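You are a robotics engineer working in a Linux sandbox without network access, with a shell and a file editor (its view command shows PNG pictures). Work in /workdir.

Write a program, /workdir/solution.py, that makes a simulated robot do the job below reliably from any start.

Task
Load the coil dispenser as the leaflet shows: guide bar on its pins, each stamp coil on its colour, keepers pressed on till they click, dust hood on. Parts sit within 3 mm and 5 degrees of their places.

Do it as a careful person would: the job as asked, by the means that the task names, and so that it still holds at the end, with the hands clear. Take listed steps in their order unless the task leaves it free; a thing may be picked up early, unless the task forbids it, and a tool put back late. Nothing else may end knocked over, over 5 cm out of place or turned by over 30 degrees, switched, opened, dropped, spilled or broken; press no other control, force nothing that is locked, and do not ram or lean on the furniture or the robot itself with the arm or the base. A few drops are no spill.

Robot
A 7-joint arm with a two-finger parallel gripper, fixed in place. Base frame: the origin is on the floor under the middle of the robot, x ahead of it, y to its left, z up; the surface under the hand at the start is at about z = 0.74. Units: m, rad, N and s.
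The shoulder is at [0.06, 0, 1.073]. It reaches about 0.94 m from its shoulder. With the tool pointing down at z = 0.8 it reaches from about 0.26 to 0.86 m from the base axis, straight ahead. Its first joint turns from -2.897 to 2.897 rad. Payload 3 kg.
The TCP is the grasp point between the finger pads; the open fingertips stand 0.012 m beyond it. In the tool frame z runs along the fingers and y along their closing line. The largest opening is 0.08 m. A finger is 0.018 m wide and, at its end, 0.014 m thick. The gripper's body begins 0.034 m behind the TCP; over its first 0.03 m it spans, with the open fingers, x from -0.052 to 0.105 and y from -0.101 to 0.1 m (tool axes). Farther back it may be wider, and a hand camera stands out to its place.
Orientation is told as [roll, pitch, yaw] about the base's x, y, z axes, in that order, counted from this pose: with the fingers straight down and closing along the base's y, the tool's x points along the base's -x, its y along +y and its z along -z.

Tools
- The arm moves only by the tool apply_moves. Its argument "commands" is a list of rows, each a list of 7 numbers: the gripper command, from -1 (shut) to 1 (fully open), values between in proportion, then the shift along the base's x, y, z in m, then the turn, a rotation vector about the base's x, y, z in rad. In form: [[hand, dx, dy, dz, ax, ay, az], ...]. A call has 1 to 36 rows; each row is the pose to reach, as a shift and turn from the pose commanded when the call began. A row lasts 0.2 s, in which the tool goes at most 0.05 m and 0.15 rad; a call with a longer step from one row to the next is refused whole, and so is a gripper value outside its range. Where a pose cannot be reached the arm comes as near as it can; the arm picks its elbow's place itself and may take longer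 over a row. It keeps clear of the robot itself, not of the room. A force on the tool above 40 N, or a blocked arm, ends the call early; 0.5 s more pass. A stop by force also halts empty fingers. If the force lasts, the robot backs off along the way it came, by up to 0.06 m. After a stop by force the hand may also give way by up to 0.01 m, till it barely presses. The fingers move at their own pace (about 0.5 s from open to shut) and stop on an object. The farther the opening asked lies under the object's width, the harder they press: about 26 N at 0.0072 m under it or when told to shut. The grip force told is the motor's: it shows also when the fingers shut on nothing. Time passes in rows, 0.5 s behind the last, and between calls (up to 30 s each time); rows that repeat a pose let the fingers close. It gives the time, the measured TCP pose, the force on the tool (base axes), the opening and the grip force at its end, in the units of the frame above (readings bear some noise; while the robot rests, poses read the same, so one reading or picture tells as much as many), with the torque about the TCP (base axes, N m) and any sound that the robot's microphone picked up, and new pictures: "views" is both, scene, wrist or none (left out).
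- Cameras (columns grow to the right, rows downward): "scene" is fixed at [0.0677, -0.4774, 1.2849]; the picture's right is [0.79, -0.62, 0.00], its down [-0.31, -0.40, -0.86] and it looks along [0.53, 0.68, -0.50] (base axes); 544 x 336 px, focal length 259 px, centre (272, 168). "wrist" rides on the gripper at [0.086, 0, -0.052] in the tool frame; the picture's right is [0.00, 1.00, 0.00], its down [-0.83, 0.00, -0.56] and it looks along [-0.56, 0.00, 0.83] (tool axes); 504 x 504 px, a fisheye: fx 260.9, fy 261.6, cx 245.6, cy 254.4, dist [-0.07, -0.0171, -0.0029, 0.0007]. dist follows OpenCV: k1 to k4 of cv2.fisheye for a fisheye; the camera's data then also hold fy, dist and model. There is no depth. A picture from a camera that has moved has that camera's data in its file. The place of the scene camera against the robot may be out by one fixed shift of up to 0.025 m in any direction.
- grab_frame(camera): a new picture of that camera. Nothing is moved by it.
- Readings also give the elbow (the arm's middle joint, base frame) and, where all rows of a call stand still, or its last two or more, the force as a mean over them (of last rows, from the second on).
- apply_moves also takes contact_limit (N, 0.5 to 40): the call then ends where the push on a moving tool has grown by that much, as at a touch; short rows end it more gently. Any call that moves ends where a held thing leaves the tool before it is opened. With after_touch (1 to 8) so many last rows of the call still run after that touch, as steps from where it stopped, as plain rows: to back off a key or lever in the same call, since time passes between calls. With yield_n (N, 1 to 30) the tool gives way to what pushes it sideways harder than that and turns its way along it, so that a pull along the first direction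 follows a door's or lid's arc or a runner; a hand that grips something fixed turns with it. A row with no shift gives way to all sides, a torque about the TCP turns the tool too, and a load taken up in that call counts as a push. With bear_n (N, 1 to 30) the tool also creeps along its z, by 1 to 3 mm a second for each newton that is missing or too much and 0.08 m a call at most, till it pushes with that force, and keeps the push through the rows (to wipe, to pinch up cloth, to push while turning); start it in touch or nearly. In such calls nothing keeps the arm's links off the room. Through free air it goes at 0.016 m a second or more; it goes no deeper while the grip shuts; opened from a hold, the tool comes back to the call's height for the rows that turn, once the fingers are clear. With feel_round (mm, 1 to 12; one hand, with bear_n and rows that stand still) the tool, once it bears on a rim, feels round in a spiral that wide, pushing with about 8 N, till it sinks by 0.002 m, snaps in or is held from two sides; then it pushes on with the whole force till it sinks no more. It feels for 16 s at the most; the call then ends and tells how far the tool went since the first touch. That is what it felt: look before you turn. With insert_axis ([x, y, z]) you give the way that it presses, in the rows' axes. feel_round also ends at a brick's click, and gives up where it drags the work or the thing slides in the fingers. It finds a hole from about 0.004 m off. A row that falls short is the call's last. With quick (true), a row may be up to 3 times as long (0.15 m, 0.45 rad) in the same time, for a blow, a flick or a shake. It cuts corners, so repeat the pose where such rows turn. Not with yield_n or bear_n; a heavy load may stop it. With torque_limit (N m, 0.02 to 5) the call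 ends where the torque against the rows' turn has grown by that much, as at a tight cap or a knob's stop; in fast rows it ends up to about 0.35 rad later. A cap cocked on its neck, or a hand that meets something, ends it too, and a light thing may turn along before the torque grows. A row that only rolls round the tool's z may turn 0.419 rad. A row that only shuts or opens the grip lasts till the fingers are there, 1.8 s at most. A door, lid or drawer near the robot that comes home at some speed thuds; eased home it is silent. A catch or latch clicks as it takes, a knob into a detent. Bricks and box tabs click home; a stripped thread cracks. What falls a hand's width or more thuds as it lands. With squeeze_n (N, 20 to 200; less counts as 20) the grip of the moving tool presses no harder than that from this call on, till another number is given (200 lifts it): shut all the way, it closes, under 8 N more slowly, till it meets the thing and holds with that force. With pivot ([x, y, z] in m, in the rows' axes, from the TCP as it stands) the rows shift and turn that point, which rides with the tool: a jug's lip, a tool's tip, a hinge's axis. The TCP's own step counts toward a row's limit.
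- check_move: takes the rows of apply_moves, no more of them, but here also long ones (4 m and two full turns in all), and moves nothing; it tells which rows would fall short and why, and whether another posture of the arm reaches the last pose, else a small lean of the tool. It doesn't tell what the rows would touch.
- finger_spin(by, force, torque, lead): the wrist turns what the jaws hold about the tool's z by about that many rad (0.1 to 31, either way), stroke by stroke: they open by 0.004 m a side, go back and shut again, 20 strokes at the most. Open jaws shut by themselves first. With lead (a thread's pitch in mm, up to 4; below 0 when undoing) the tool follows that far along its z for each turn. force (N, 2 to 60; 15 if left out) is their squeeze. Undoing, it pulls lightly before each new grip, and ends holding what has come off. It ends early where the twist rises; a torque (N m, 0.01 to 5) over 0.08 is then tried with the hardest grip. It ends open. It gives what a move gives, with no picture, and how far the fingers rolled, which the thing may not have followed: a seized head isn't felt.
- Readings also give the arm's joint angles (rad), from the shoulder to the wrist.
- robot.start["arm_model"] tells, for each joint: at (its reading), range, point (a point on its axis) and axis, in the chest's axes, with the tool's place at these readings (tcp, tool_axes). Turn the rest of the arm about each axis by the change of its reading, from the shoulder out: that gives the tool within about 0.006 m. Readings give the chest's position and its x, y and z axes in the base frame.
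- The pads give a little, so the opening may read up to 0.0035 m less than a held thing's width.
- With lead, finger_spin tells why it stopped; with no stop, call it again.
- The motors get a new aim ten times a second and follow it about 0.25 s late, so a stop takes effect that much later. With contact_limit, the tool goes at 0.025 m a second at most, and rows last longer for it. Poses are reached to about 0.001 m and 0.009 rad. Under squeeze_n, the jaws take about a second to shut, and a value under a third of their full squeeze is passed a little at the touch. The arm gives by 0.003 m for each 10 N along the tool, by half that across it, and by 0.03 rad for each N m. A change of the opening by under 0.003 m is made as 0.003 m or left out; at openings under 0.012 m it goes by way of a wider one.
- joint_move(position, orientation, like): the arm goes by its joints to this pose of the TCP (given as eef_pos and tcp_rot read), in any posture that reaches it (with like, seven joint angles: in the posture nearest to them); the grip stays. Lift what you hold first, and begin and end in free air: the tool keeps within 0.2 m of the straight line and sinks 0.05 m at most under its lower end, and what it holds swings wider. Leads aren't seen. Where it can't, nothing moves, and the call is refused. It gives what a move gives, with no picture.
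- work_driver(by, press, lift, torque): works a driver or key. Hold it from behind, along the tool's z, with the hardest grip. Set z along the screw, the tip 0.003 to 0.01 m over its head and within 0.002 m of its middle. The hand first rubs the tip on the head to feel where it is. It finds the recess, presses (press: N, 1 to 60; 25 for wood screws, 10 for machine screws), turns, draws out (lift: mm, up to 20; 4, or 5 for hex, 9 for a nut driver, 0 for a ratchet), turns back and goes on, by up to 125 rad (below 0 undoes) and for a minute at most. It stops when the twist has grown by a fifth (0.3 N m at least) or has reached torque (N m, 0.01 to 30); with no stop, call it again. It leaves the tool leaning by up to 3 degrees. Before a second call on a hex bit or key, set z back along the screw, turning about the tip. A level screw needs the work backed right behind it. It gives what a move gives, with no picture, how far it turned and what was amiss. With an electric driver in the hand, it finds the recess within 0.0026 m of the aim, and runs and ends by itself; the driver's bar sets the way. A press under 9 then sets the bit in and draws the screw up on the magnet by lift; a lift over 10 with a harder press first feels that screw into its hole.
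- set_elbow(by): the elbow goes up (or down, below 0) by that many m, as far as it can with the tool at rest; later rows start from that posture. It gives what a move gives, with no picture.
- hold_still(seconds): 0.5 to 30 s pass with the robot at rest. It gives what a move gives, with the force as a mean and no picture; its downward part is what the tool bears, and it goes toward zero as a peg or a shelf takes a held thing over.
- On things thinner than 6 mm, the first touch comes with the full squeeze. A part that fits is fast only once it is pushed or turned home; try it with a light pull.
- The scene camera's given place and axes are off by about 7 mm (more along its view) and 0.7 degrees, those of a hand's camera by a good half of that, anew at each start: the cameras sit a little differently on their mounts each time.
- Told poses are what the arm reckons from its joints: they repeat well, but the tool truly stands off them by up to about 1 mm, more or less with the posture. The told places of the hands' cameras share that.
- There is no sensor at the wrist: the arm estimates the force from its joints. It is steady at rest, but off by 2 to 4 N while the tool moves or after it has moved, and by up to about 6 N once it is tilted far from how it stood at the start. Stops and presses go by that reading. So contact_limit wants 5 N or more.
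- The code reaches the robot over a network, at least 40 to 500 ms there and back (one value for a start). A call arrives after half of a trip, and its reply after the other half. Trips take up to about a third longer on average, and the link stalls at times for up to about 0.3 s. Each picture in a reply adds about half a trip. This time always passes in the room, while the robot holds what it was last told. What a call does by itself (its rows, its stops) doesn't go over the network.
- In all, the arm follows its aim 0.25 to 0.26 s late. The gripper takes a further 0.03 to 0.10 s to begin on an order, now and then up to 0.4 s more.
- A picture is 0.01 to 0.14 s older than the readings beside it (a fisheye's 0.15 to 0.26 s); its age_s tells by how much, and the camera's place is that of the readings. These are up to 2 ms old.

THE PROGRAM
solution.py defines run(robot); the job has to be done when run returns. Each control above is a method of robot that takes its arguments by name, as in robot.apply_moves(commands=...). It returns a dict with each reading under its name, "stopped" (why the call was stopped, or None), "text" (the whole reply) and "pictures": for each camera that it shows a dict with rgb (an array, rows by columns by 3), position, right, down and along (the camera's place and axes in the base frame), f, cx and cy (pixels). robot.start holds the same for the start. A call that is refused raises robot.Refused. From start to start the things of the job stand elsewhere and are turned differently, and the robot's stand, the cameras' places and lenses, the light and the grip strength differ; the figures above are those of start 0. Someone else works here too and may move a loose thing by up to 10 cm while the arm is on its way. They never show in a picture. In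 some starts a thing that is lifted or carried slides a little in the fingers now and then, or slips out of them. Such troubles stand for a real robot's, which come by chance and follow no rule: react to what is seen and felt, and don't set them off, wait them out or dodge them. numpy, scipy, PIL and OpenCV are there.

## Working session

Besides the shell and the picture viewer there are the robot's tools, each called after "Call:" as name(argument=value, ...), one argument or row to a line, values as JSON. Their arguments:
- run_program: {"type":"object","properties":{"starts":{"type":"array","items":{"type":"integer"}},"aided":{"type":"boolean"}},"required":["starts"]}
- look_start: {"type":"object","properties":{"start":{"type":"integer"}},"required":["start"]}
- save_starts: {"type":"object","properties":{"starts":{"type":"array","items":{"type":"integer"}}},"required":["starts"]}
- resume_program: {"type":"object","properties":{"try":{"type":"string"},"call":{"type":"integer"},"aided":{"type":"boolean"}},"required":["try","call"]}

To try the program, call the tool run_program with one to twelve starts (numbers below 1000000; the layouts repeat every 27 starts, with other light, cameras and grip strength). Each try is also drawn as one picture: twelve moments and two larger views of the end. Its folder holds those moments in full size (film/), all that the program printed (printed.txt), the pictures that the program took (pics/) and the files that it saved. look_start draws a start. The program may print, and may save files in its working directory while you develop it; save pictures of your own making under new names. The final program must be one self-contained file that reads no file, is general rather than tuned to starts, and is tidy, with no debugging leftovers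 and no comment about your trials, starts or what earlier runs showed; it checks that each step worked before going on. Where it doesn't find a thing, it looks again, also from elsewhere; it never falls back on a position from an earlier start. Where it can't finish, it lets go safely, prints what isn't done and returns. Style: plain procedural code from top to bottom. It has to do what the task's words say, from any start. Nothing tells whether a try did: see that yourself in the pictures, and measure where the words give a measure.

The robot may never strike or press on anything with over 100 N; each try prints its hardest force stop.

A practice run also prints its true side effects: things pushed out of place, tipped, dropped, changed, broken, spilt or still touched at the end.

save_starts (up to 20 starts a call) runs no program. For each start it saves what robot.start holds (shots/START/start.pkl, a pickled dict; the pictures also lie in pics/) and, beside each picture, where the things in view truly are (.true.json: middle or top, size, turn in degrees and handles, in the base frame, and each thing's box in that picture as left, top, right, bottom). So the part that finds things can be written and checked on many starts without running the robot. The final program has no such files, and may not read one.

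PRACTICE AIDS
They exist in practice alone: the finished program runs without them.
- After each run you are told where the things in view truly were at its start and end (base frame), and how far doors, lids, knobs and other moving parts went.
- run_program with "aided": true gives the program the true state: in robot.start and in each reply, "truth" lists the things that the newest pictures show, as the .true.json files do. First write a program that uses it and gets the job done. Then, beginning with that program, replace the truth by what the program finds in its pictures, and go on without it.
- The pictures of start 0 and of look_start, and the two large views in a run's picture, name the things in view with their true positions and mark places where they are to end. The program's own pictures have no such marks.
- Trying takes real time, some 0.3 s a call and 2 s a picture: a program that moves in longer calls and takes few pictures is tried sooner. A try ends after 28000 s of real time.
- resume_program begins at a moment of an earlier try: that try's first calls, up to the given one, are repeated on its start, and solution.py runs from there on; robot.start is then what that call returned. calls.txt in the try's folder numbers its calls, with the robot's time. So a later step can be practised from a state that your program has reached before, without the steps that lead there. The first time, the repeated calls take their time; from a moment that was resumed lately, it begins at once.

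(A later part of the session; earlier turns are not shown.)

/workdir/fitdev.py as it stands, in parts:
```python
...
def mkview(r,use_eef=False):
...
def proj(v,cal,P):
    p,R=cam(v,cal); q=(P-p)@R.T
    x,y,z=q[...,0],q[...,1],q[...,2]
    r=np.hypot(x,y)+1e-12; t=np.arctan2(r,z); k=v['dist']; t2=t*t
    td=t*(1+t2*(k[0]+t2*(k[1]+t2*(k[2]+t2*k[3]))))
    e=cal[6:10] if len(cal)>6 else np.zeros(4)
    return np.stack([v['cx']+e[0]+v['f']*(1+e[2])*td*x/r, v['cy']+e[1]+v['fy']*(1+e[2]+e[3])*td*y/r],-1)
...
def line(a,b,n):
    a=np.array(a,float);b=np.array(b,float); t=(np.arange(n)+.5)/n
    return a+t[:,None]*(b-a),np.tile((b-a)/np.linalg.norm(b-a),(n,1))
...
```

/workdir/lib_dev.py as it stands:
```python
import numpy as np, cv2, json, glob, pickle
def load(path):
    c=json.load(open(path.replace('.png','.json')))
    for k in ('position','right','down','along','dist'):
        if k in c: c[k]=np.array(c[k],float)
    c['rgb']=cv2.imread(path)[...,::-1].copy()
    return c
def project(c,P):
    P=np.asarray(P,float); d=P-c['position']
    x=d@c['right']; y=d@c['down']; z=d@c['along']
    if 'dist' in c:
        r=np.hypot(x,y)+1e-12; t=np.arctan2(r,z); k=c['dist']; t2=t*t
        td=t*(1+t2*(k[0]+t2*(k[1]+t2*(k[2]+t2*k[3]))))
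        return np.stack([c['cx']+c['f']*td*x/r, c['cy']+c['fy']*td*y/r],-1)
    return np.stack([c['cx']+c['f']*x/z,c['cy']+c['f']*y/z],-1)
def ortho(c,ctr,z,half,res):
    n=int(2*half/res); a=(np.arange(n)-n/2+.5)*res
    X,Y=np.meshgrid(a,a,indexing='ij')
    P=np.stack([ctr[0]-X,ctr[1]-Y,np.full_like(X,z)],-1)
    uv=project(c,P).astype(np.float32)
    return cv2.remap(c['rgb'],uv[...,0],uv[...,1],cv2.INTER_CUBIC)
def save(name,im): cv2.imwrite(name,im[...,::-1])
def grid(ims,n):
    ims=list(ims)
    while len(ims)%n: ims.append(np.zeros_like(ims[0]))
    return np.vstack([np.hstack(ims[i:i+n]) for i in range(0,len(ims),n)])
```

```bash
cd /workdir; cat > t8.py <<'EOF'
from fitdev import *
L=pickle.load(open('runs/007_start9/log.pkl','rb'))
V=[mkview(r) for r in L]
# plane-sweep along x-invariant lines: for each (y,z) sum of edge response of the line along x, product over views
ys=np.arange(0.40,0.75,0.001); zs=np.arange(1.2,0.70,-0.001); Y,Z=np.meshgrid(ys,zs)
maps=[]
for v in V[:4]:
    g=v['im'].mean(2); gx=cv2.Sobel(g,cv2.CV_32F,1,0); gy=cv2.Sobel(g,cv2.CV_32F,0,1); m=np.hypot(gx,gy); acc=[]
    for x in np.linspace(0.35,0.85,21):
        uv=proj(v,np.zeros(6),np.stack([0*Y+x,Y,Z],-1)).astype(np.float32); acc.append(cv2.remap(m,uv[...,0],uv[...,1],cv2.INTER_LINEAR))
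    maps.append(np.median(acc,0))
im=np.clip(np.stack([maps[0],maps[1],maps[2]],-1)*6,0,255).astype(np.uint8).copy()
im=cv2.resize(im,None,fx=1.3,fy=1.3)
for y in np.arange(0.4,0.75,0.05): cv2.putText(im,'%.2f'%y,(int((y-0.4)*1300),640),0,0.4,(255,255,255)); cv2.line(im,(int((y-0.4)*1300),620),(int((y-0.4)*1300),650),(255,255,255))
for z in np.arange(0.75,1.2,0.05): cv2.putText(im,'%.2f'%z,(0,int((1.2-z)*1300)),0,0.4,(255,255,255))
ims=[cv2.resize(v['rgb'][::-1,::-1],(650,650)) for v in V[1:3]]
save('v/a.png',np.hstack([im[:650]]+ims))
EOF
OMP_NUM_THREADS=1 python3 t8.py
```

```text
(no output)
```

View /workdir/v/a.png

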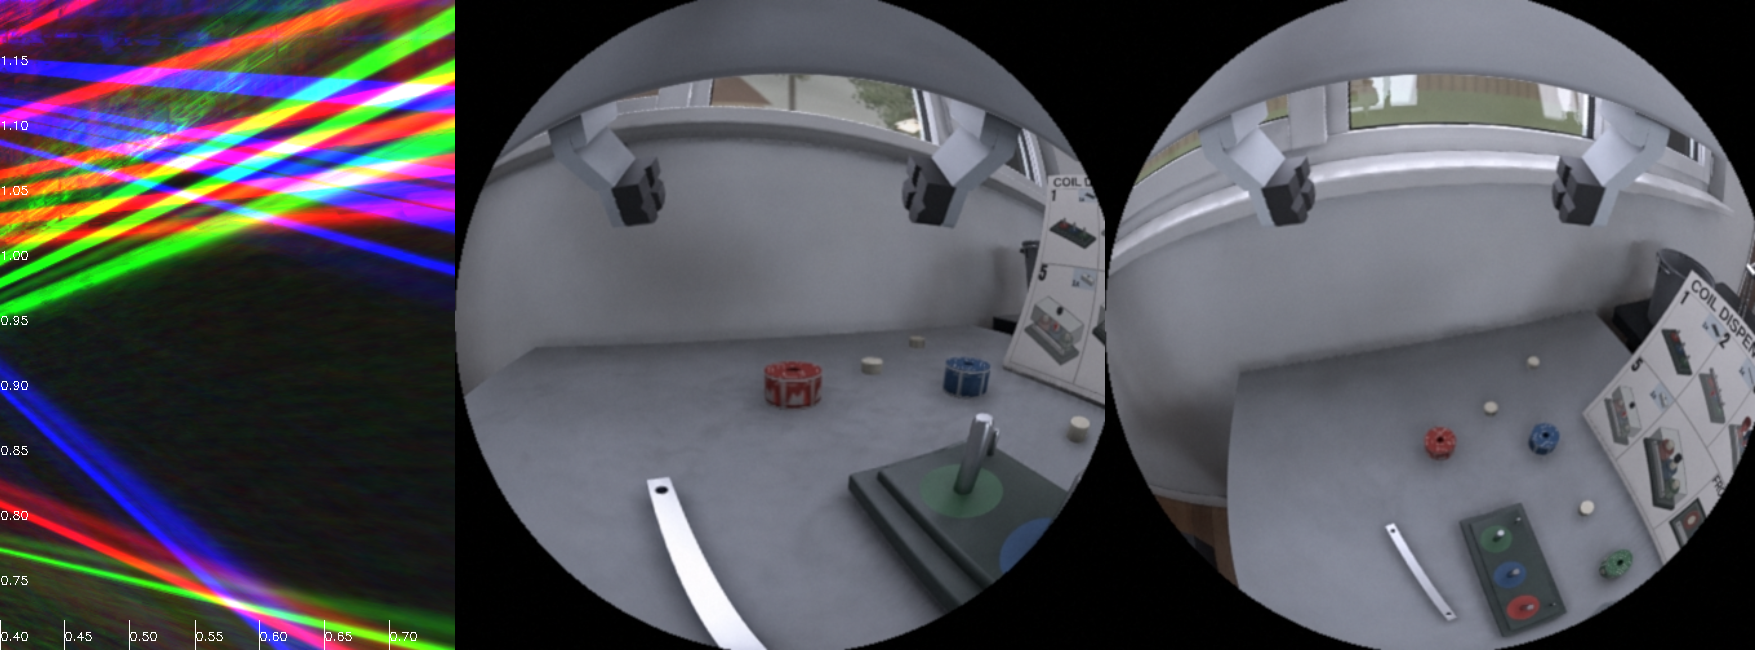

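```bash
cd /workdir
cat > t9.py <<'EOF'
from lib_dev import *
np.set_printoptions(precision=2,suppress=True,linewidth=200)
D={}
for s in range(27):
    c=pickle.load(open(f'shots/{s}/start.pkl','rb'))['pictures']['wrist']
    T=json.load(open(f'shots/{s}/pics/000_wrist.true.json'))['things']
    L=np.log(cv2.GaussianBlur(c['rgb'].astype(np.float32),(0,0),0.8)+5)
    ok=c['rgb'].max(2)>25
    f=np.stack([L[...,0]-L[...,1],L[...,2]-L[...,1],L.mean(2)],-1)
    f[...,:2]-=np.median(f[ok][:,:2],0)
    bg=cv2.resize(cv2.medianBlur(cv2.resize(c['rgb'].mean(2).astype(np.uint8),(126,126),interpolation=cv2.INTER_AREA),25),(504,504))
    f[...,2]-=np.log(bg+5.)
    def at(name,P):
        uv=project(c,np.array(P)).astype(np.float32).reshape(1,-1,2)
        if uv[0,:,1].mean()>325 or np.hypot(*(uv[0].mean(0)-250))>235: return
        D.setdefault(name,[]).append(np.median(cv2.remap(f,uv[...,0],uv[...,1],cv2.INTER_LINEAR)[0],0))
    ring=lambda c,r,z:[(c[0]+r*np.cos(a),c[1]+r*np.sin(a),z) for a in np.arange(12)*np.pi/6]
    for t in T:
        a=np.radians(t['yaw']); w=lambda x,y:(t['centre'][0]+x*np.cos(a)-y*np.sin(a),t['centre'][1]+x*np.sin(a)+y*np.cos(a))
        if 'base' in t['name']:
            for i,n in zip((-1,0,1),'rbg'): at('disc'+n,ring(w(.058*i,.008),.012,.758))
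            at('deck',[(*w(x,-.025),.758) for x in np.linspace(-.08,.08,9)])
        elif 'stamp' in t['name']: at(t['name'],ring(w(0,0),.013,.76))
        elif 'keeper' in t['name']: at('keeper',ring(w(0,0),.003,.752))
        elif 'hood' in t['name']: at('hood',[(*w(x,0),.78) for x in np.linspace(-.08,.08,9)]); at('knob',ring(w(0,0),.003,.802))
        elif 'bar' in t['name']: at('bar',[(*w(x,0),.75) for x in np.linspace(-.06,.06,9)])
        elif 'type' in t['name']: at('type',ring(w(0,0),.003,.752))
    at('table',ring((0.4,0.05),.05,.74))
for k,v in D.items(): print(k.ljust(18),len(v),*np.percentile(v,[5,50,95],axis=0).T)
EOF
python3 t9.py
```

```text
discr              24 [0.4  0.67 0.77] [-0.07 -0.05 -0.02] [-0.51 -0.43 -0.25]
discb              25 [-0.28 -0.22 -0.16] [0.17 0.21 0.26] [-0.48 -0.34 -0.09]
discg              23 [-0.33 -0.28 -0.21] [-0.25 -0.21 -0.16] [-0.53 -0.44 -0.22]
deck               25 [-0.09 -0.07 -0.03] [-0.05 -0.04 -0.01] [-0.64 -0.4  -0.17]
bar                15 [0.   0.01 0.02] [-0.02 -0.01  0.01] [-0.16  0.15  0.53]
hood               17 [-0.05 -0.04 -0.03] [0.01 0.02 0.03] [-0.21 -0.13 -0.07]
knob               15 [-0.04 -0.02 -0.  ] [0.   0.04 0.06] [-1.   -0.75 -0.31]
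red stamp coil     19 [0.58 0.66 0.74] [-0.07 -0.07 -0.05] [-0.47 -0.37 -0.29]
blue stamp coil    23 [-0.25 -0.21 -0.17] [0.17 0.21 0.24] [-0.49 -0.4  -0.31]
keeper             57 [0.01 0.04 0.05] [-0.1  -0.09 -0.01] [0.  0.3 0.4]
table              27 [-0.01 -0.    0.  ] [-0.    0.01  0.01] [-0.01  0.01  0.04]
green stamp coil   20 [-0.31 -0.28 -0.21] [-0.26 -0.24 -0.19] [-0.51 -0.42 -0.33]
type               12 [0.16 0.17 0.18] [-0.33 -0.29 -0.26] [-0.47 -0.3  -0.08]
```

```bash
cd /workdir; ls; cat lib_dev.py
```

```text
fitdev.py
lib_dev.py
pics
runs
shots
solution.py
start0
t1.py
t2.py
t3.py
t4.py
t5.py
t6.py
t7.py
t8.py
t9.py
v
import numpy as np, cv2, json, glob, pickle
def load(path):
    c=json.load(open(path.replace('.png','.json')))
    for k in ('position','right','down','along','dist'):
        if k in c: c[k]=np.array(c[k],float)
    c['rgb']=cv2.imread(path)[...,::-1].copy()
    return c
def project(c,P):
    P=np.asarray(P,float); d=P-c['position']
    x=d@c['right']; y=d@c['down']; z=d@c['along']
    if 'dist' in c:
        r=np.hypot(x,y)+1e-12; t=np.arctan2(r,z); k=c['dist']; t2=t*t
        td=t*(1+t2*(k[0]+t2*(k[1]+t2*(k[2]+t2*k[3]))))
        return np.stack([c['cx']+c['f']*td*x/r, c['cy']+c['fy']*td*y/r],-1)
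    return np.stack([c['cx']+c['f']*x/z,c['cy']+c['f']*y/z],-1)
def ortho(c,ctr,z,half,res):
    n=int(2*half/res); a=(np.arange(n)-n/2+.5)*res
    X,Y=np.meshgrid(a,a,indexing='ij')
    P=np.stack([ctr[0]-X,ctr[1]-Y,np.full_like(X,z)],-1)
    uv=project(c,P).astype(np.float32)
    return cv2.remap(c['rgb'],uv[...,0],uv[...,1],cv2.INTER_CUBIC)
def save(name,im): cv2.imwrite(name,im[...,::-1])
def grid(ims,n):
    ims=list(ims)
    while len(ims)%n: ims.append(np.zeros_like(ims[0]))
    return np.vstack([np.hstack(ims[i:i+n]) for i in range(0,len(ims),n)])
```

```bash
cd /workdir; cat fitdev.py; echo -------; cat solution.py
```

```text
import numpy as np, cv2, pickle
from scipy.spatial.transform import Rotation as Rot
from scipy.optimize import least_squares
from lib_dev import save, grid
np.set_printoptions(precision=4,suppress=True,linewidth=200)
A=np.radians(34.23)
MOUNT_R=np.array([[0,1,0],[-np.cos(A),0,-np.sin(A)],[-np.sin(A),0,np.cos(A)]])  # rows: cam axes in tool frame
MOUNT_P=np.array([0.0864,0,-0.0519])
def rz(a): c,s=np.cos(a),np.sin(a); return np.array([[c,-s,0],[s,c,0],[0,0,1]])
def mkview(r,use_eef=False):
    c=r['pictures']['wrist']; v=dict(c)
    R=np.array([c['right'],c['down'],c['along']]); u,_,w=np.linalg.svd(R); R=u@w
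    v['Rt']=R.T@MOUNT_R
    v['pt']=c['position']-v['Rt']@MOUNT_P
    if use_eef==1: v['pt']=np.array(r['eef_pos'])
    if use_eef==2: v['pt']=np.array(r['eef_pos']); v['Rt']=Rot.from_euler('xyz',r['tcp_rot']).as_matrix()@np.diag([-1,1,-1.])
    v['im']=cv2.GaussianBlur(c['rgb'].astype(np.float32),(0,0),0.6); v['width']=r['width']
    return v
def cam(v,cal):
    Rc=MOUNT_R@Rot.from_rotvec(cal[3:6]).as_matrix().T
    return v['pt']+v['Rt']@(MOUNT_P+cal[:3]), Rc@v['Rt'].T
def proj(v,cal,P):
    p,R=cam(v,cal); q=(P-p)@R.T
    x,y,z=q[...,0],q[...,1],q[...,2]
    r=np.hypot(x,y)+1e-12; t=np.arctan2(r,z); k=v['dist']; t2=t*t
    td=t*(1+t2*(k[0]+t2*(k[1]+t2*(k[2]+t2*k[3]))))
    e=cal[6:10] if len(cal)>6 else np.zeros(4)
    return np.stack([v['cx']+e[0]+v['f']*(1+e[2])*td*x/r, v['cy']+e[1]+v['fy']*(1+e[2]+e[3])*td*y/r],-1)
def hits(solids,eye,P):
    """rays from P to eye blocked by a solid?"""
    D=eye-P; out=np.zeros(len(P),bool); e=2e-4
    for s in solids:
        with np.errstate(divide='ignore',invalid='ignore'):
            if s[0]=='box':
                _,cx,cy,z0,z1,hx,hy=s
                lo=(np.array([cx-hx,cy-hy,z0])+e-P)/D; hi=(np.array([cx+hx,cy+hy,z1])-e-P)/D
                t0=np.minimum(lo,hi).max(1); t1=np.maximum(lo,hi).min(1)
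            else:
                _,cx,cy,z0,z1,r=s
                o=P[:,:2]-[cx,cy]; a=(D[:,:2]**2).sum(1); b=(o*D[:,:2]).sum(1); c=(o*o).sum(1)-(r-e)**2
                q=np.sqrt(b*b-a*c); lo=(z0+e-P[:,2])/D[:,2]; hi=(z1-e-P[:,2])/D[:,2]
                t0=np.maximum((-b-q)/a,np.minimum(lo,hi)); t1=np.minimum((-b+q)/a,np.maximum(lo,hi))
            out|=(t0<t1)&(t1>0)&(t0<1)
    return out
def ring(cx,cy,z,r,n):
    a=np.arange(n)*2*np.pi/n
    return np.c_[cx+r*np.cos(a),cy+r*np.sin(a),np.full(n,z)],np.c_[-np.sin(a),np.cos(a),0*a]
def line(a,b,n):
    a=np.array(a,float);b=np.array(b,float); t=(np.arange(n)+.5)/n
    return a+t[:,None]*(b-a),np.tile((b-a)/np.linalg.norm(b-a),(n,1))
def rect(hx,hy,z,nx,ny,cx=0,cy=0):
    c=[(cx-hx,cy-hy,z),(cx+hx,cy-hy,z),(cx+hx,cy+hy,z),(cx-hx,cy+hy,z)]
    L=[line(c[i],c[(i+1)%4],(nx,ny)[i%2]) for i in range(4)]
    return np.vstack([l[0] for l in L]),np.vstack([l[1] for l in L])
def sides(cx,cy,z0,z1,r,eye,n):
    d=eye[:2]-[cx,cy]; a=np.arctan2(d[1],d[0]); b=np.arccos(min(1,r/np.hypot(*d)))
    L=[line((cx+r*np.cos(a+s*b),cy+r*np.sin(a+s*b),(z0,z1)[s<0]),(cx+r*np.cos(a+s*b),cy+r*np.sin(a+s*b),(z1,z0)[s<0]),n) for s in (1,-1)]
    return np.vstack([l[0] for l in L]),np.vstack([l[1] for l in L])
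def grip_hidden(v,cal,Pw):
    q=(Pw-v['pt'])@v['Rt']; eye=MOUNT_P+cal[:3]; w=v['width']/2
    S=[('box',0,0,-0.1,-0.030,0.034,0.105)]
    for s in (1,-1): S+=[('box',0,s*(w+0.007),-0.04,0.014,0.011,0.0095),('box',0,s*(w+0.014),-0.04,-0.003,0.013,0.016)]
    return hits(S,eye,q)
def search(v,uv,nrm,rng):
    s=np.arange(-rng-1.5,rng+1.51,0.5); tan=np.c_[-nrm[:,1],nrm[:,0]]; prof=0
    for o in (-1,0,1):
        g=(uv[:,None]+s[None,:,None]*nrm[:,None]+o*tan[:,None]).astype(np.float32)
        prof=prof+cv2.remap(v['im'],g[...,0],g[...,1],cv2.INTER_CUBIC)/3
    d=prof[:,2:]-prof[:,:-2]; m=np.linalg.norm(d,axis=2); s=s[1:-1]
    pk=(m[:,1:-1]>=m[:,2:])&(m[:,1:-1]>m[:,:-2]); sc=m[:,1:-1]*pk*np.exp(-0.5*(s[1:-1]/rng)**2)
    i=sc.argmax(1)+1; k=np.arange(len(uv)); a,b,c=m[k,i-1],m[k,i],m[k,i+1]
    off=s[i]+0.5*np.clip(0.5*(a-c)/np.minimum(a-2*b+c,-1e-6),-1,1)
    return off,b*(sc.max(1)>0)
def world(pose,P): return P@rz(pose[2]).T+[pose[0],pose[1],0.74]
def bundle(views,model,dims,free,pose,cal,ranges=(8,5,3,2,1.5,1.5),use=None,calprior=None,perview=0,minm=3):
    dims=dict(dims); pose=np.array(pose,float); cal=np.array(cal,float); nc=len(cal); pv=np.zeros((len(views),3))
    if calprior is None: calprior=np.array([.004]*3+[.007]*3+[1,1,.003,.001])[:nc]
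    cal0=cal.copy() if calprior[0]<1e-4 else 0*cal
    for rng in ranges:
        obs=[]
        for j,v in enumerate(views):
            eye=(cam(v,cal)[0]-[pose[0],pose[1],0.74]-pv[j])@rz(pose[2])
            E,S=model(dims,eye)
            P=np.vstack([e[1][0] for e in E]);T=np.vstack([e[1][1] for e in E]);K=np.concatenate([[e[0]]*len(e[1][0]) for e in E])
            Pw=world(pose,P)+pv[j]; uv=proj(v,cal,Pw); t=proj(v,cal,world(pose,P+1e-4*T)+pv[j])-uv; t/=np.linalg.norm(t,axis=1)[:,None]; n=np.c_[t[:,1],-t[:,0]]
            ok=~hits(S,eye,P)&~grip_hidden(v,cal,Pw)&(np.hypot(uv[:,0]-v['cx'],uv[:,1]-v['cy'])<235)
            if use: ok&=use(K,rng)
            off,m=search(v,uv,n,rng); ok&=m>minm
            obs.append((eye,ok,uv+off[:,None]*n,n,np.minimum(m/10,1),K))
        def res(x,raw=False):
            d=dict(dims); d.update(zip(free,x[3+nc:])); out=[]; q=x[3+nc+len(free):].reshape(-1,3) if perview else pv
            for j,(v,(eye,ok,z,n,w,K)) in enumerate(zip(views,obs)):
                P=np.vstack([e[1][0] for e in model(d,eye)[0]])
                r=((proj(v,x[3:3+nc],world(x[:3],P)+q[j])-z)*n).sum(1)
                out.append(r[ok]*(1 if raw else w[ok]))
            if raw: return out
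            out=np.concatenate(out)
            return np.concatenate([out,(x[3:3+nc]-cal0)/calprior*0.5]+([q.ravel()/perview] if perview else []))
        x=np.r_[pose,cal,[dims[k] for k in free],pv.ravel() if perview else []]
        for it in range(1):
            r=res(x); J=np.array([(res(x+1e-6*e)-r)/1e-6 for e in np.eye(len(x))]).T
            W=np.ones(len(r)); n=sum(o[1].sum() for o in obs); dx=0*x
            for k in range(4):
                W[:n]=1/(1+((r+J@dx)[:n]/(0.3*rng))**2)
                dx=-np.linalg.solve(J.T@(W[:,None]*J)+1e-4*np.diag(np.diag(J.T@J))+1e-3*np.eye(len(x)),J.T@(W*r))
            x=x+dx
        pose,cal=x[:3],x[3:3+nc]; dims.update(zip(free,x[3+nc:]))
        if perview: pv=x[3+nc+len(free):].reshape(-1,3)
    R=res(x,True); K=np.concatenate([o[5][o[1]] for o in obs]); r=np.concatenate(R)
    print({str(k):(int((K==k).sum()),round(float(np.median(r[K==k])),2),round(float(1.48*np.median(abs(r[K==k]))),2)) for k in np.unique(K)})
    print('pose',pose[:2],np.degrees(pose[2]),'cal',cal*1000); print({k:round(1000*float(dims[k]),2) for k in free})
    if perview: print('per view sd mm',pv.std(0)*1000)
    return dims,pose,cal,pv
def draw(v,cal,model,dims,pose,pv=0,k=3,gain=1.5,size=None):
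    eye=(cam(v,cal)[0]-[pose[0],pose[1],0.74])@rz(pose[2]); E,S=model(dims,eye)
    P=np.vstack([e[1][0] for e in E]); ok=~hits(S,eye,P)&~grip_hidden(v,cal,world(pose,P)); uv=proj(v,cal,world(pose,P)+pv)[ok]
    im=np.clip(cv2.resize(v['rgb'],None,fx=k,fy=k,interpolation=cv2.INTER_CUBIC)*gain,0,255).astype(np.uint8)
    for u in uv: cv2.circle(im,tuple(np.round(((u+.5)*k-.5)*16).astype(int)),16,(255,255,0),-1,cv2.LINE_AA,4)
    if size:
        c=(uv.min(0)+uv.max(0))/2*k; im=cv2.getRectSubPix(im,size,tuple(np.round(c)))
    return im
def base_model(d,eye):
    E=[('ledge',rect(d['hx'],d['hy'],d['z1'],30,12)),('foot',rect(d['hx'],d['hy'],0,30,12)),('deck',rect(d['dx'],d['dy'],d['z2'],30,12)),('dfoot',rect(d['dx'],d['dy'],d['z1'],30,12))]
    S=[('box',0,0,0,d['z1'],d['hx'],d['hy']),('box',0,0,0,d['z2'],d['dx'],d['dy'])]
    for i in (-1,0,1):
        E+=[('disc%d'%i,ring(i*d['sx'],d['sy'],d['z2'],d['rd'],36)),('tip',ring(i*d['sx'],d['sy'],d['z3'],d['rt'],12)),('shaft',sides(i*d['sx'],d['sy'],d['z2'],d['z3']-0.004,d['rs'],eye,8))]
        S+=[('cyl',i*d['sx'],d['sy'],0,d['z3']-0.002,d['rs']+0.0001)]
    for i in (-1,1):
        E+=[('ptip',ring(i*d['px'],d['py'],d['z4'],d['rq'],8)),('pin',sides(i*d['px'],d['py'],d['z2'],d['z4']-0.003,d['rp'],eye,4))]
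    return E,S
BD=dict(hx=.095,hy=.040,z1=.008,dx=.088,dy=.032,z2=.014,zd=.014,sx=.056,sy=.009,rd=.0195,z3=.046,rt=.003,rs=.004,px=.07,py=-.021,z4=.028,rq=.0012,rp=.002)
-------
import numpy as np, pickle
from scipy.spatial.transform import Rotation as Rot
S = {}
LOG = []
def rot(r): return Rot.from_euler('xyz', r).as_matrix()
def goto(robot, p, R, grip=1.0, views='wrist', hold=2, tag=''):
    p0, Rc = S['p'], S['R']
    dp = np.array(p) - p0; rv = Rot.from_matrix(R @ Rc.T).as_rotvec()
    n = int(max(1, np.ceil(np.linalg.norm(dp) / 0.04), np.ceil(np.linalg.norm(rv) / 0.13)))
    rows = [[grip, *(dp * k / n), *(rv * k / n)] for k in range(1, n + 1)]
    rows += [rows[-1]] * hold
    r = robot.apply_moves(commands=[[float(v) for v in x] for x in rows], views=views)
    S['p'], S['R'] = np.array(p), R
    if r['stopped']: print(r['stopped'])
    r['tag'] = tag
    if views != 'none': LOG.append(r)
    S['r'] = r
    return r
def run(robot):
    S['p'], S['R'] = np.array(robot.start['eef_pos']), rot(robot.start['tcp_rot'])
    T = robot.start['truth']
    def thing(n): return np.array(min([t for t in T if n in t['name']], key=lambda t: t['centre'][0])['centre'])
    for y, z, pitch in ((0.1, 1.0, -0.7), (0.2, 0.87, -0.8), (0.2, 1.15, -0.3), (0.0, 1.1, -0.5)):
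        goto(robot, [0.55, y, z], rot([0, pitch, 1.3]), tag='wall')
    goto(robot, [0.55, 0.1, 1.0], rot([0, -0.5, 0.3]), tag='wall')
    pickle.dump(LOG, open('log.pkl', 'wb'))
```

View /workdir/start0/pics/000_scene.png

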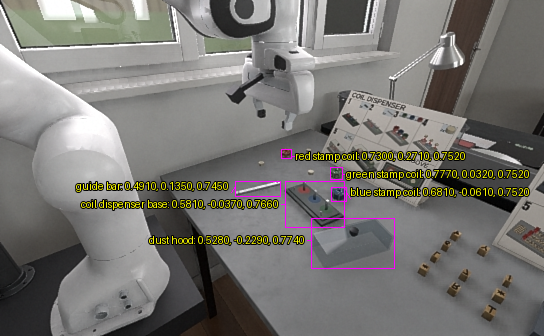

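View /workdir/start0/pics/000_wrist.png

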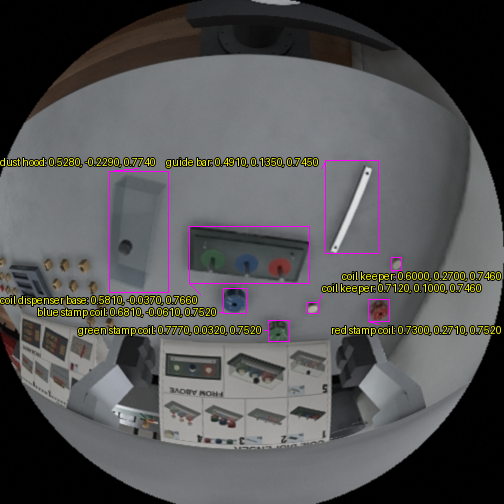

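```bash
cd /workdir; ls shots/0 shots/0/pics; python3 -c "
import json
for t in json.load(open('shots/0/pics/000_wrist.true.json')): print(t)
" | head -30; ls runs
```

```text
shots/0:
pics
start.pkl

shots/0/pics:
000_scene.json
000_scene.png
000_scene.true.json
000_wrist.json
000_wrist.png
000_wrist.true.json
time_s
things
003_start1
004_start0
005_start17
005_start25
006_start12
007_start9
```

```bash
cd /workdir; python3 -c "
import json
d=json.load(open('shots/0/pics/000_wrist.true.json'))
for t in d['things']: print(t)
"; ls v | head -80; cat t8.py | head -80
```

```text
{'name': 'coil dispenser base', 'centre': [0.581, -0.037, 0.766], 'size': [0.202, 0.086, 0.052], 'yaw': -98.0, 'tilt': 0, 'foot_top_z': [0.74, 0.792], 'box': [189, 226, 309, 283]}
{'name': 'guide bar', 'centre': [0.491, 0.135, 0.745], 'size': [0.164, 0.012, 0.01], 'yaw': -14.0, 'tilt': 0, 'foot_top_z': [0.74, 0.75], 'box': [325, 160, 378, 253]}
{'name': 'dust hood', 'centre': [0.528, -0.229, 0.774], 'size': [0.19, 0.074, 0.068], 'yaw': 161.0, 'tilt': 0, 'foot_top_z': [0.74, 0.808], 'box': [109, 171, 168, 292]}
{'name': 'red stamp coil', 'centre': [0.73, 0.271, 0.752], 'size': [0.044, 0.044, 0.025], 'yaw': 146.0, 'tilt': 0, 'foot_top_z': [0.74, 0.765], 'box': [368, 299, 389, 321]}
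{'name': 'blue stamp coil', 'centre': [0.681, -0.061, 0.752], 'size': [0.044, 0.044, 0.025], 'yaw': 15.0, 'tilt': 0, 'foot_top_z': [0.74, 0.765], 'box': [223, 288, 246, 313]}
{'name': 'green stamp coil', 'centre': [0.777, 0.032, 0.752], 'size': [0.044, 0.044, 0.025], 'yaw': -135.0, 'tilt': 0, 'foot_top_z': [0.74, 0.765], 'box': [268, 320, 289, 341]}
{'name': 'coil keeper', 'centre': [0.6, 0.27, 0.746], 'size': [0.022, 0.022, 0.012], 'yaw': -58.0, 'tilt': 0, 'foot_top_z': [0.74, 0.752], 'box': [391, 257, 401, 270]}
{'name': 'coil keeper', 'centre': [0.712, 0.1, 0.746], 'size': [0.022, 0.022, 0.012], 'yaw': 112.0, 'tilt': 0, 'foot_top_z': [0.74, 0.752], 'box': [307, 302, 318, 313]}
a.png
b.png
c.png
d.png
s0.png
s1.png
s2.png
w0.png
w1.png
w2.png
from fitdev import *
L=pickle.load(open('runs/007_start9/log.pkl','rb'))
V=[mkview(r) for r in L]
# plane-sweep along x-invariant lines: for each (y,z) sum of edge response of the line along x, product over views
ys=np.arange(0.40,0.75,0.001); zs=np.arange(1.2,0.70,-0.001); Y,Z=np.meshgrid(ys,zs)
maps=[]
for v in V[:4]:
    g=v['im'].mean(2); gx=cv2.Sobel(g,cv2.CV_32F,1,0); gy=cv2.Sobel(g,cv2.CV_32F,0,1); m=np.hypot(gx,gy); acc=[]
    for x in np.linspace(0.35,0.85,21):
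        uv=proj(v,np.zeros(6),np.stack([0*Y+x,Y,Z],-1)).astype(np.float32); acc.append(cv2.remap(m,uv[...,0],uv[...,1],cv2.INTER_LINEAR))
    maps.append(np.median(acc,0))
im=np.clip(np.stack([maps[0],maps[1],maps[2]],-1)*6,0,255).astype(np.uint8).copy()
im=cv2.resize(im,None,fx=1.3,fy=1.3)
for y in np.arange(0.4,0.75,0.05): cv2.putText(im,'%.2f'%y,(int((y-0.4)*1300),640),0,0.4,(255,255,255)); cv2.line(im,(int((y-0.4)*1300),620),(int((y-0.4)*1300),650),(255,255,255))
for z in np.arange(0.75,1.2,0.05): cv2.putText(im,'%.2f'%z,(0,int((1.2-z)*1300)),0,0.4,(255,255,255))
ims=[cv2.resize(v['rgb'][::-1,::-1],(650,650)) for v in V[1:3]]
save('v/a.png',np.hstack([im[:650]]+ims))
```

```bash
cd /workdir; cat > solution.py <<'EOF'
import numpy as np, pickle
from scipy.spatial.transform import Rotation as Rot
S = {}
LOG = []
np.set_printoptions(precision=4, suppress=True)
def rz(a): return Rot.from_rotvec([0,0,a]).as_matrix()
def rot(r): return Rot.from_euler('xyz', r).as_matrix()
def goto(robot, p, R, grip=None, views='none', hold=1, tag='', step=0.04, **kw):
    if grip is not None: S['g'] = grip
    p0, Rc = S['p'], S['R']
    dp = np.array(p) - p0; rv = Rot.from_matrix(R @ Rc.T).as_rotvec()
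    n = int(max(1, np.ceil(np.linalg.norm(dp) / step), np.ceil(np.linalg.norm(rv) / 0.13)))
    rows = [[S['g'], *(dp * k / n), *(rv * k / n)] for k in range(1, n + 1)]
    rows += [rows[-1]] * hold
    r = robot.apply_moves(commands=[[float(v) for v in x] for x in rows], views=views, **kw)
    S['p'], S['R'] = np.array(p), R
    if r['stopped'] or 'bear_n' in kw:
        S['p'], S['R'] = np.array(r['eef_pos']), rot(r['tcp_rot'])
    r['tag'] = tag
    if views != 'none': LOG.append(r)
    if tag: print(tag, np.array(r['eef_pos']), 'F', r['contact_force'], 'w', r['width'], r['gripper_force'], r['stopped'], {k: r[k] for k in r if 'sound' in k or 'hear' in k})
    if kw: open('texts.txt', 'a').write(tag + '\n' + r['text'] + '\n\n')
    S['r'] = r
    for t in r.get('truth', []) or []:
        if 'keeper' not in t['name']: S[t['name']] = t
    return r
def wrap(a, per): return (a + per / 2) % per - per / 2
def run(robot):
    S['p'], S['R'], S['g'] = np.array(robot.start['eef_pos']), rot(robot.start['tcp_rot']), 1.0
    for t in robot.start['truth']: S[t['name']] = t
    def base():
        b = S['coil dispenser base']; return np.array([*b['centre'][:2], 0.74]), np.radians(b['yaw'])
    def on(x, y, z):
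        c, a = base(); return c + rz(a) @ [x, y, z]
    goto(robot, on(0, 0, 0.15), rot([0, 0, 0]), views='wrist')
    goto(robot, on(0, 0, 0.151), rot([0, 0, 0]), views='wrist')
    # bar
    c = np.array(S['guide bar']['centre']); goto(robot, c + [0, 0, 0.12], rot([0, 0, 0]), views='wrist')
    c = np.array(S['guide bar']['centre']); a = wrap(np.radians(S['guide bar']['yaw']), np.pi)
    g = c + rz(a) @ [0.028, 0, 0]; R = rot([0, 0, a])
    goto(robot, [*g[:2], 0.80], R, grip=-0.3)
    goto(robot, [*g[:2], 0.7545], R, step=0.015)
    goto(robot, S['p'], R, grip=-1, hold=4, views='wrist', tag='bar held')
    goto(robot, [*g[:2], 0.83], R, views='wrist', tag='bar up')
    b = wrap(base()[1], np.pi); R = rot([0, 0, b]); g = on(0, -0.024, 0) + rz(b) @ [0.028, 0, 0]
    goto(robot, [*g[:2], 0.83], R, views='wrist')
    goto(robot, [*g[:2], 0.7545 + 0.036], R, views='wrist', tag='bar over')
    goto(robot, [*g[:2], 0.7545 + 0.016], R, step=0.004, contact_limit=8, views='wrist', tag='bar down')
    goto(robot, S['p'], R, grip=-0.45, hold=3, tag='bar open')
    goto(robot, [*g[:2], 0.85], R, views='wrist')
    for name, x in (('red', -0.058), ('blue', 0), ('green', 0.058)):
        c = np.array(S[name + ' stamp coil']['centre']); az = np.arctan2(c[1], c[0]); R = rot([0, 0, az])
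        goto(robot, [*c[:2], 0.85], R, grip=1, views='wrist')
        c = np.array(S[name + ' stamp coil']['centre'])
        goto(robot, [*c[:2], 0.764], R, step=0.02)
        goto(robot, S['p'], R, grip=-1, hold=4, views='wrist', tag=name + ' held')
        goto(robot, [*c[:2], 0.85], R, tag=name + ' up')
        R = rot([0, 0, b]); g = on(x, 0.008, 0)
        goto(robot, [*g[:2], 0.85], R)
        goto(robot, [*g[:2], 0.764 + 0.056], R, views='wrist', tag=name + ' over')
        goto(robot, [*g[:2], 0.764 + 0.016], R, step=0.005, contact_limit=8, views='wrist', tag=name + ' down')
        goto(robot, S['p'], R, grip=0.35, hold=3)
        goto(robot, [*g[:2], 0.87], R, views='wrist')
    for x in (-0.058, 0, 0.058):
        r = goto(robot, [0.55, 0.1, 1.0], rot([0, -0.3, 0.2]), views='wrist')
        K = [np.array(t['centre']) for t in r['truth'] if 'keeper' in t['name'] and t['centre'][2] < 0.75]
        print(len(K), 'keepers')
        if not K: break
        c = min(K, key=lambda k: np.hypot(*k[:2])); az = np.arctan2(c[1], c[0]); R = rot([0, 0, az])
        r = goto(robot, [*c[:2], 0.83], R, grip=0, views='wrist')
        c = min([np.array(t['centre']) for t in r['truth'] if 'keeper' in t['name']], key=lambda k: np.linalg.norm(k - c))
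        goto(robot, [*c[:2], 0.755], R, step=0.02)
        goto(robot, S['p'], R, grip=-1, hold=4, views='wrist', tag='keeper held')
        goto(robot, [*c[:2], 0.85], R, tag='keeper up')
        R = rot([0, 0, b]); g = on(x, 0.008, 0)
        goto(robot, [*g[:2], 0.85], R)
        goto(robot, [*g[:2], 0.755 + 0.056], R, views='wrist', tag='keeper over')
        goto(robot, [*g[:2], 0.755 + 0.036], R, step=0.002, contact_limit=6, views='wrist', tag='keeper touch')
        for f in (8, 14, 20, 26):
            goto(robot, S['p'], R, hold=8, bear_n=f, tag='keeper press %d' % f)
        goto(robot, S['p'], R, grip=-0.1, hold=3)
        goto(robot, [*g[:2], 0.87], R, views='wrist')
    c = np.array(S['dust hood']['centre']); goto(robot, [*c[:2], 0.92], rot([0, 0, 0]), grip=0.2, views='wrist')
    c = np.array(S['dust hood']['centre']); a = wrap(np.radians(S['dust hood']['yaw']), np.pi); R = rot([0, 0, a])
    goto(robot, [*c[:2], 0.86], R)
    goto(robot, [*c[:2], 0.807], R, step=0.02)
    goto(robot, S['p'], R, grip=-1, hold=4, views='wrist', tag='hood held')
    goto(robot, [*c[:2], 0.89], R, views='wrist', tag='hood up')
    R = rot([0, 0, b]); g = on(0, 0, 0)
    goto(robot, [*g[:2], 0.89], R, views='wrist', tag='hood over')
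    goto(robot, [*g[:2], 0.807 + 0.025], R, step=0.005, contact_limit=8, views='wrist', tag='hood mid')
    goto(robot, [*g[:2], 0.807 + 0.007], R, step=0.005, contact_limit=8, views='wrist', tag='hood down')
    goto(robot, S['p'], R, grip=0.2, hold=3)
    goto(robot, [*g[:2], 0.92], R, views='both')
    pickle.dump(LOG, open('log.pkl', 'wb'))
EOF
```

```text
(no output)
```

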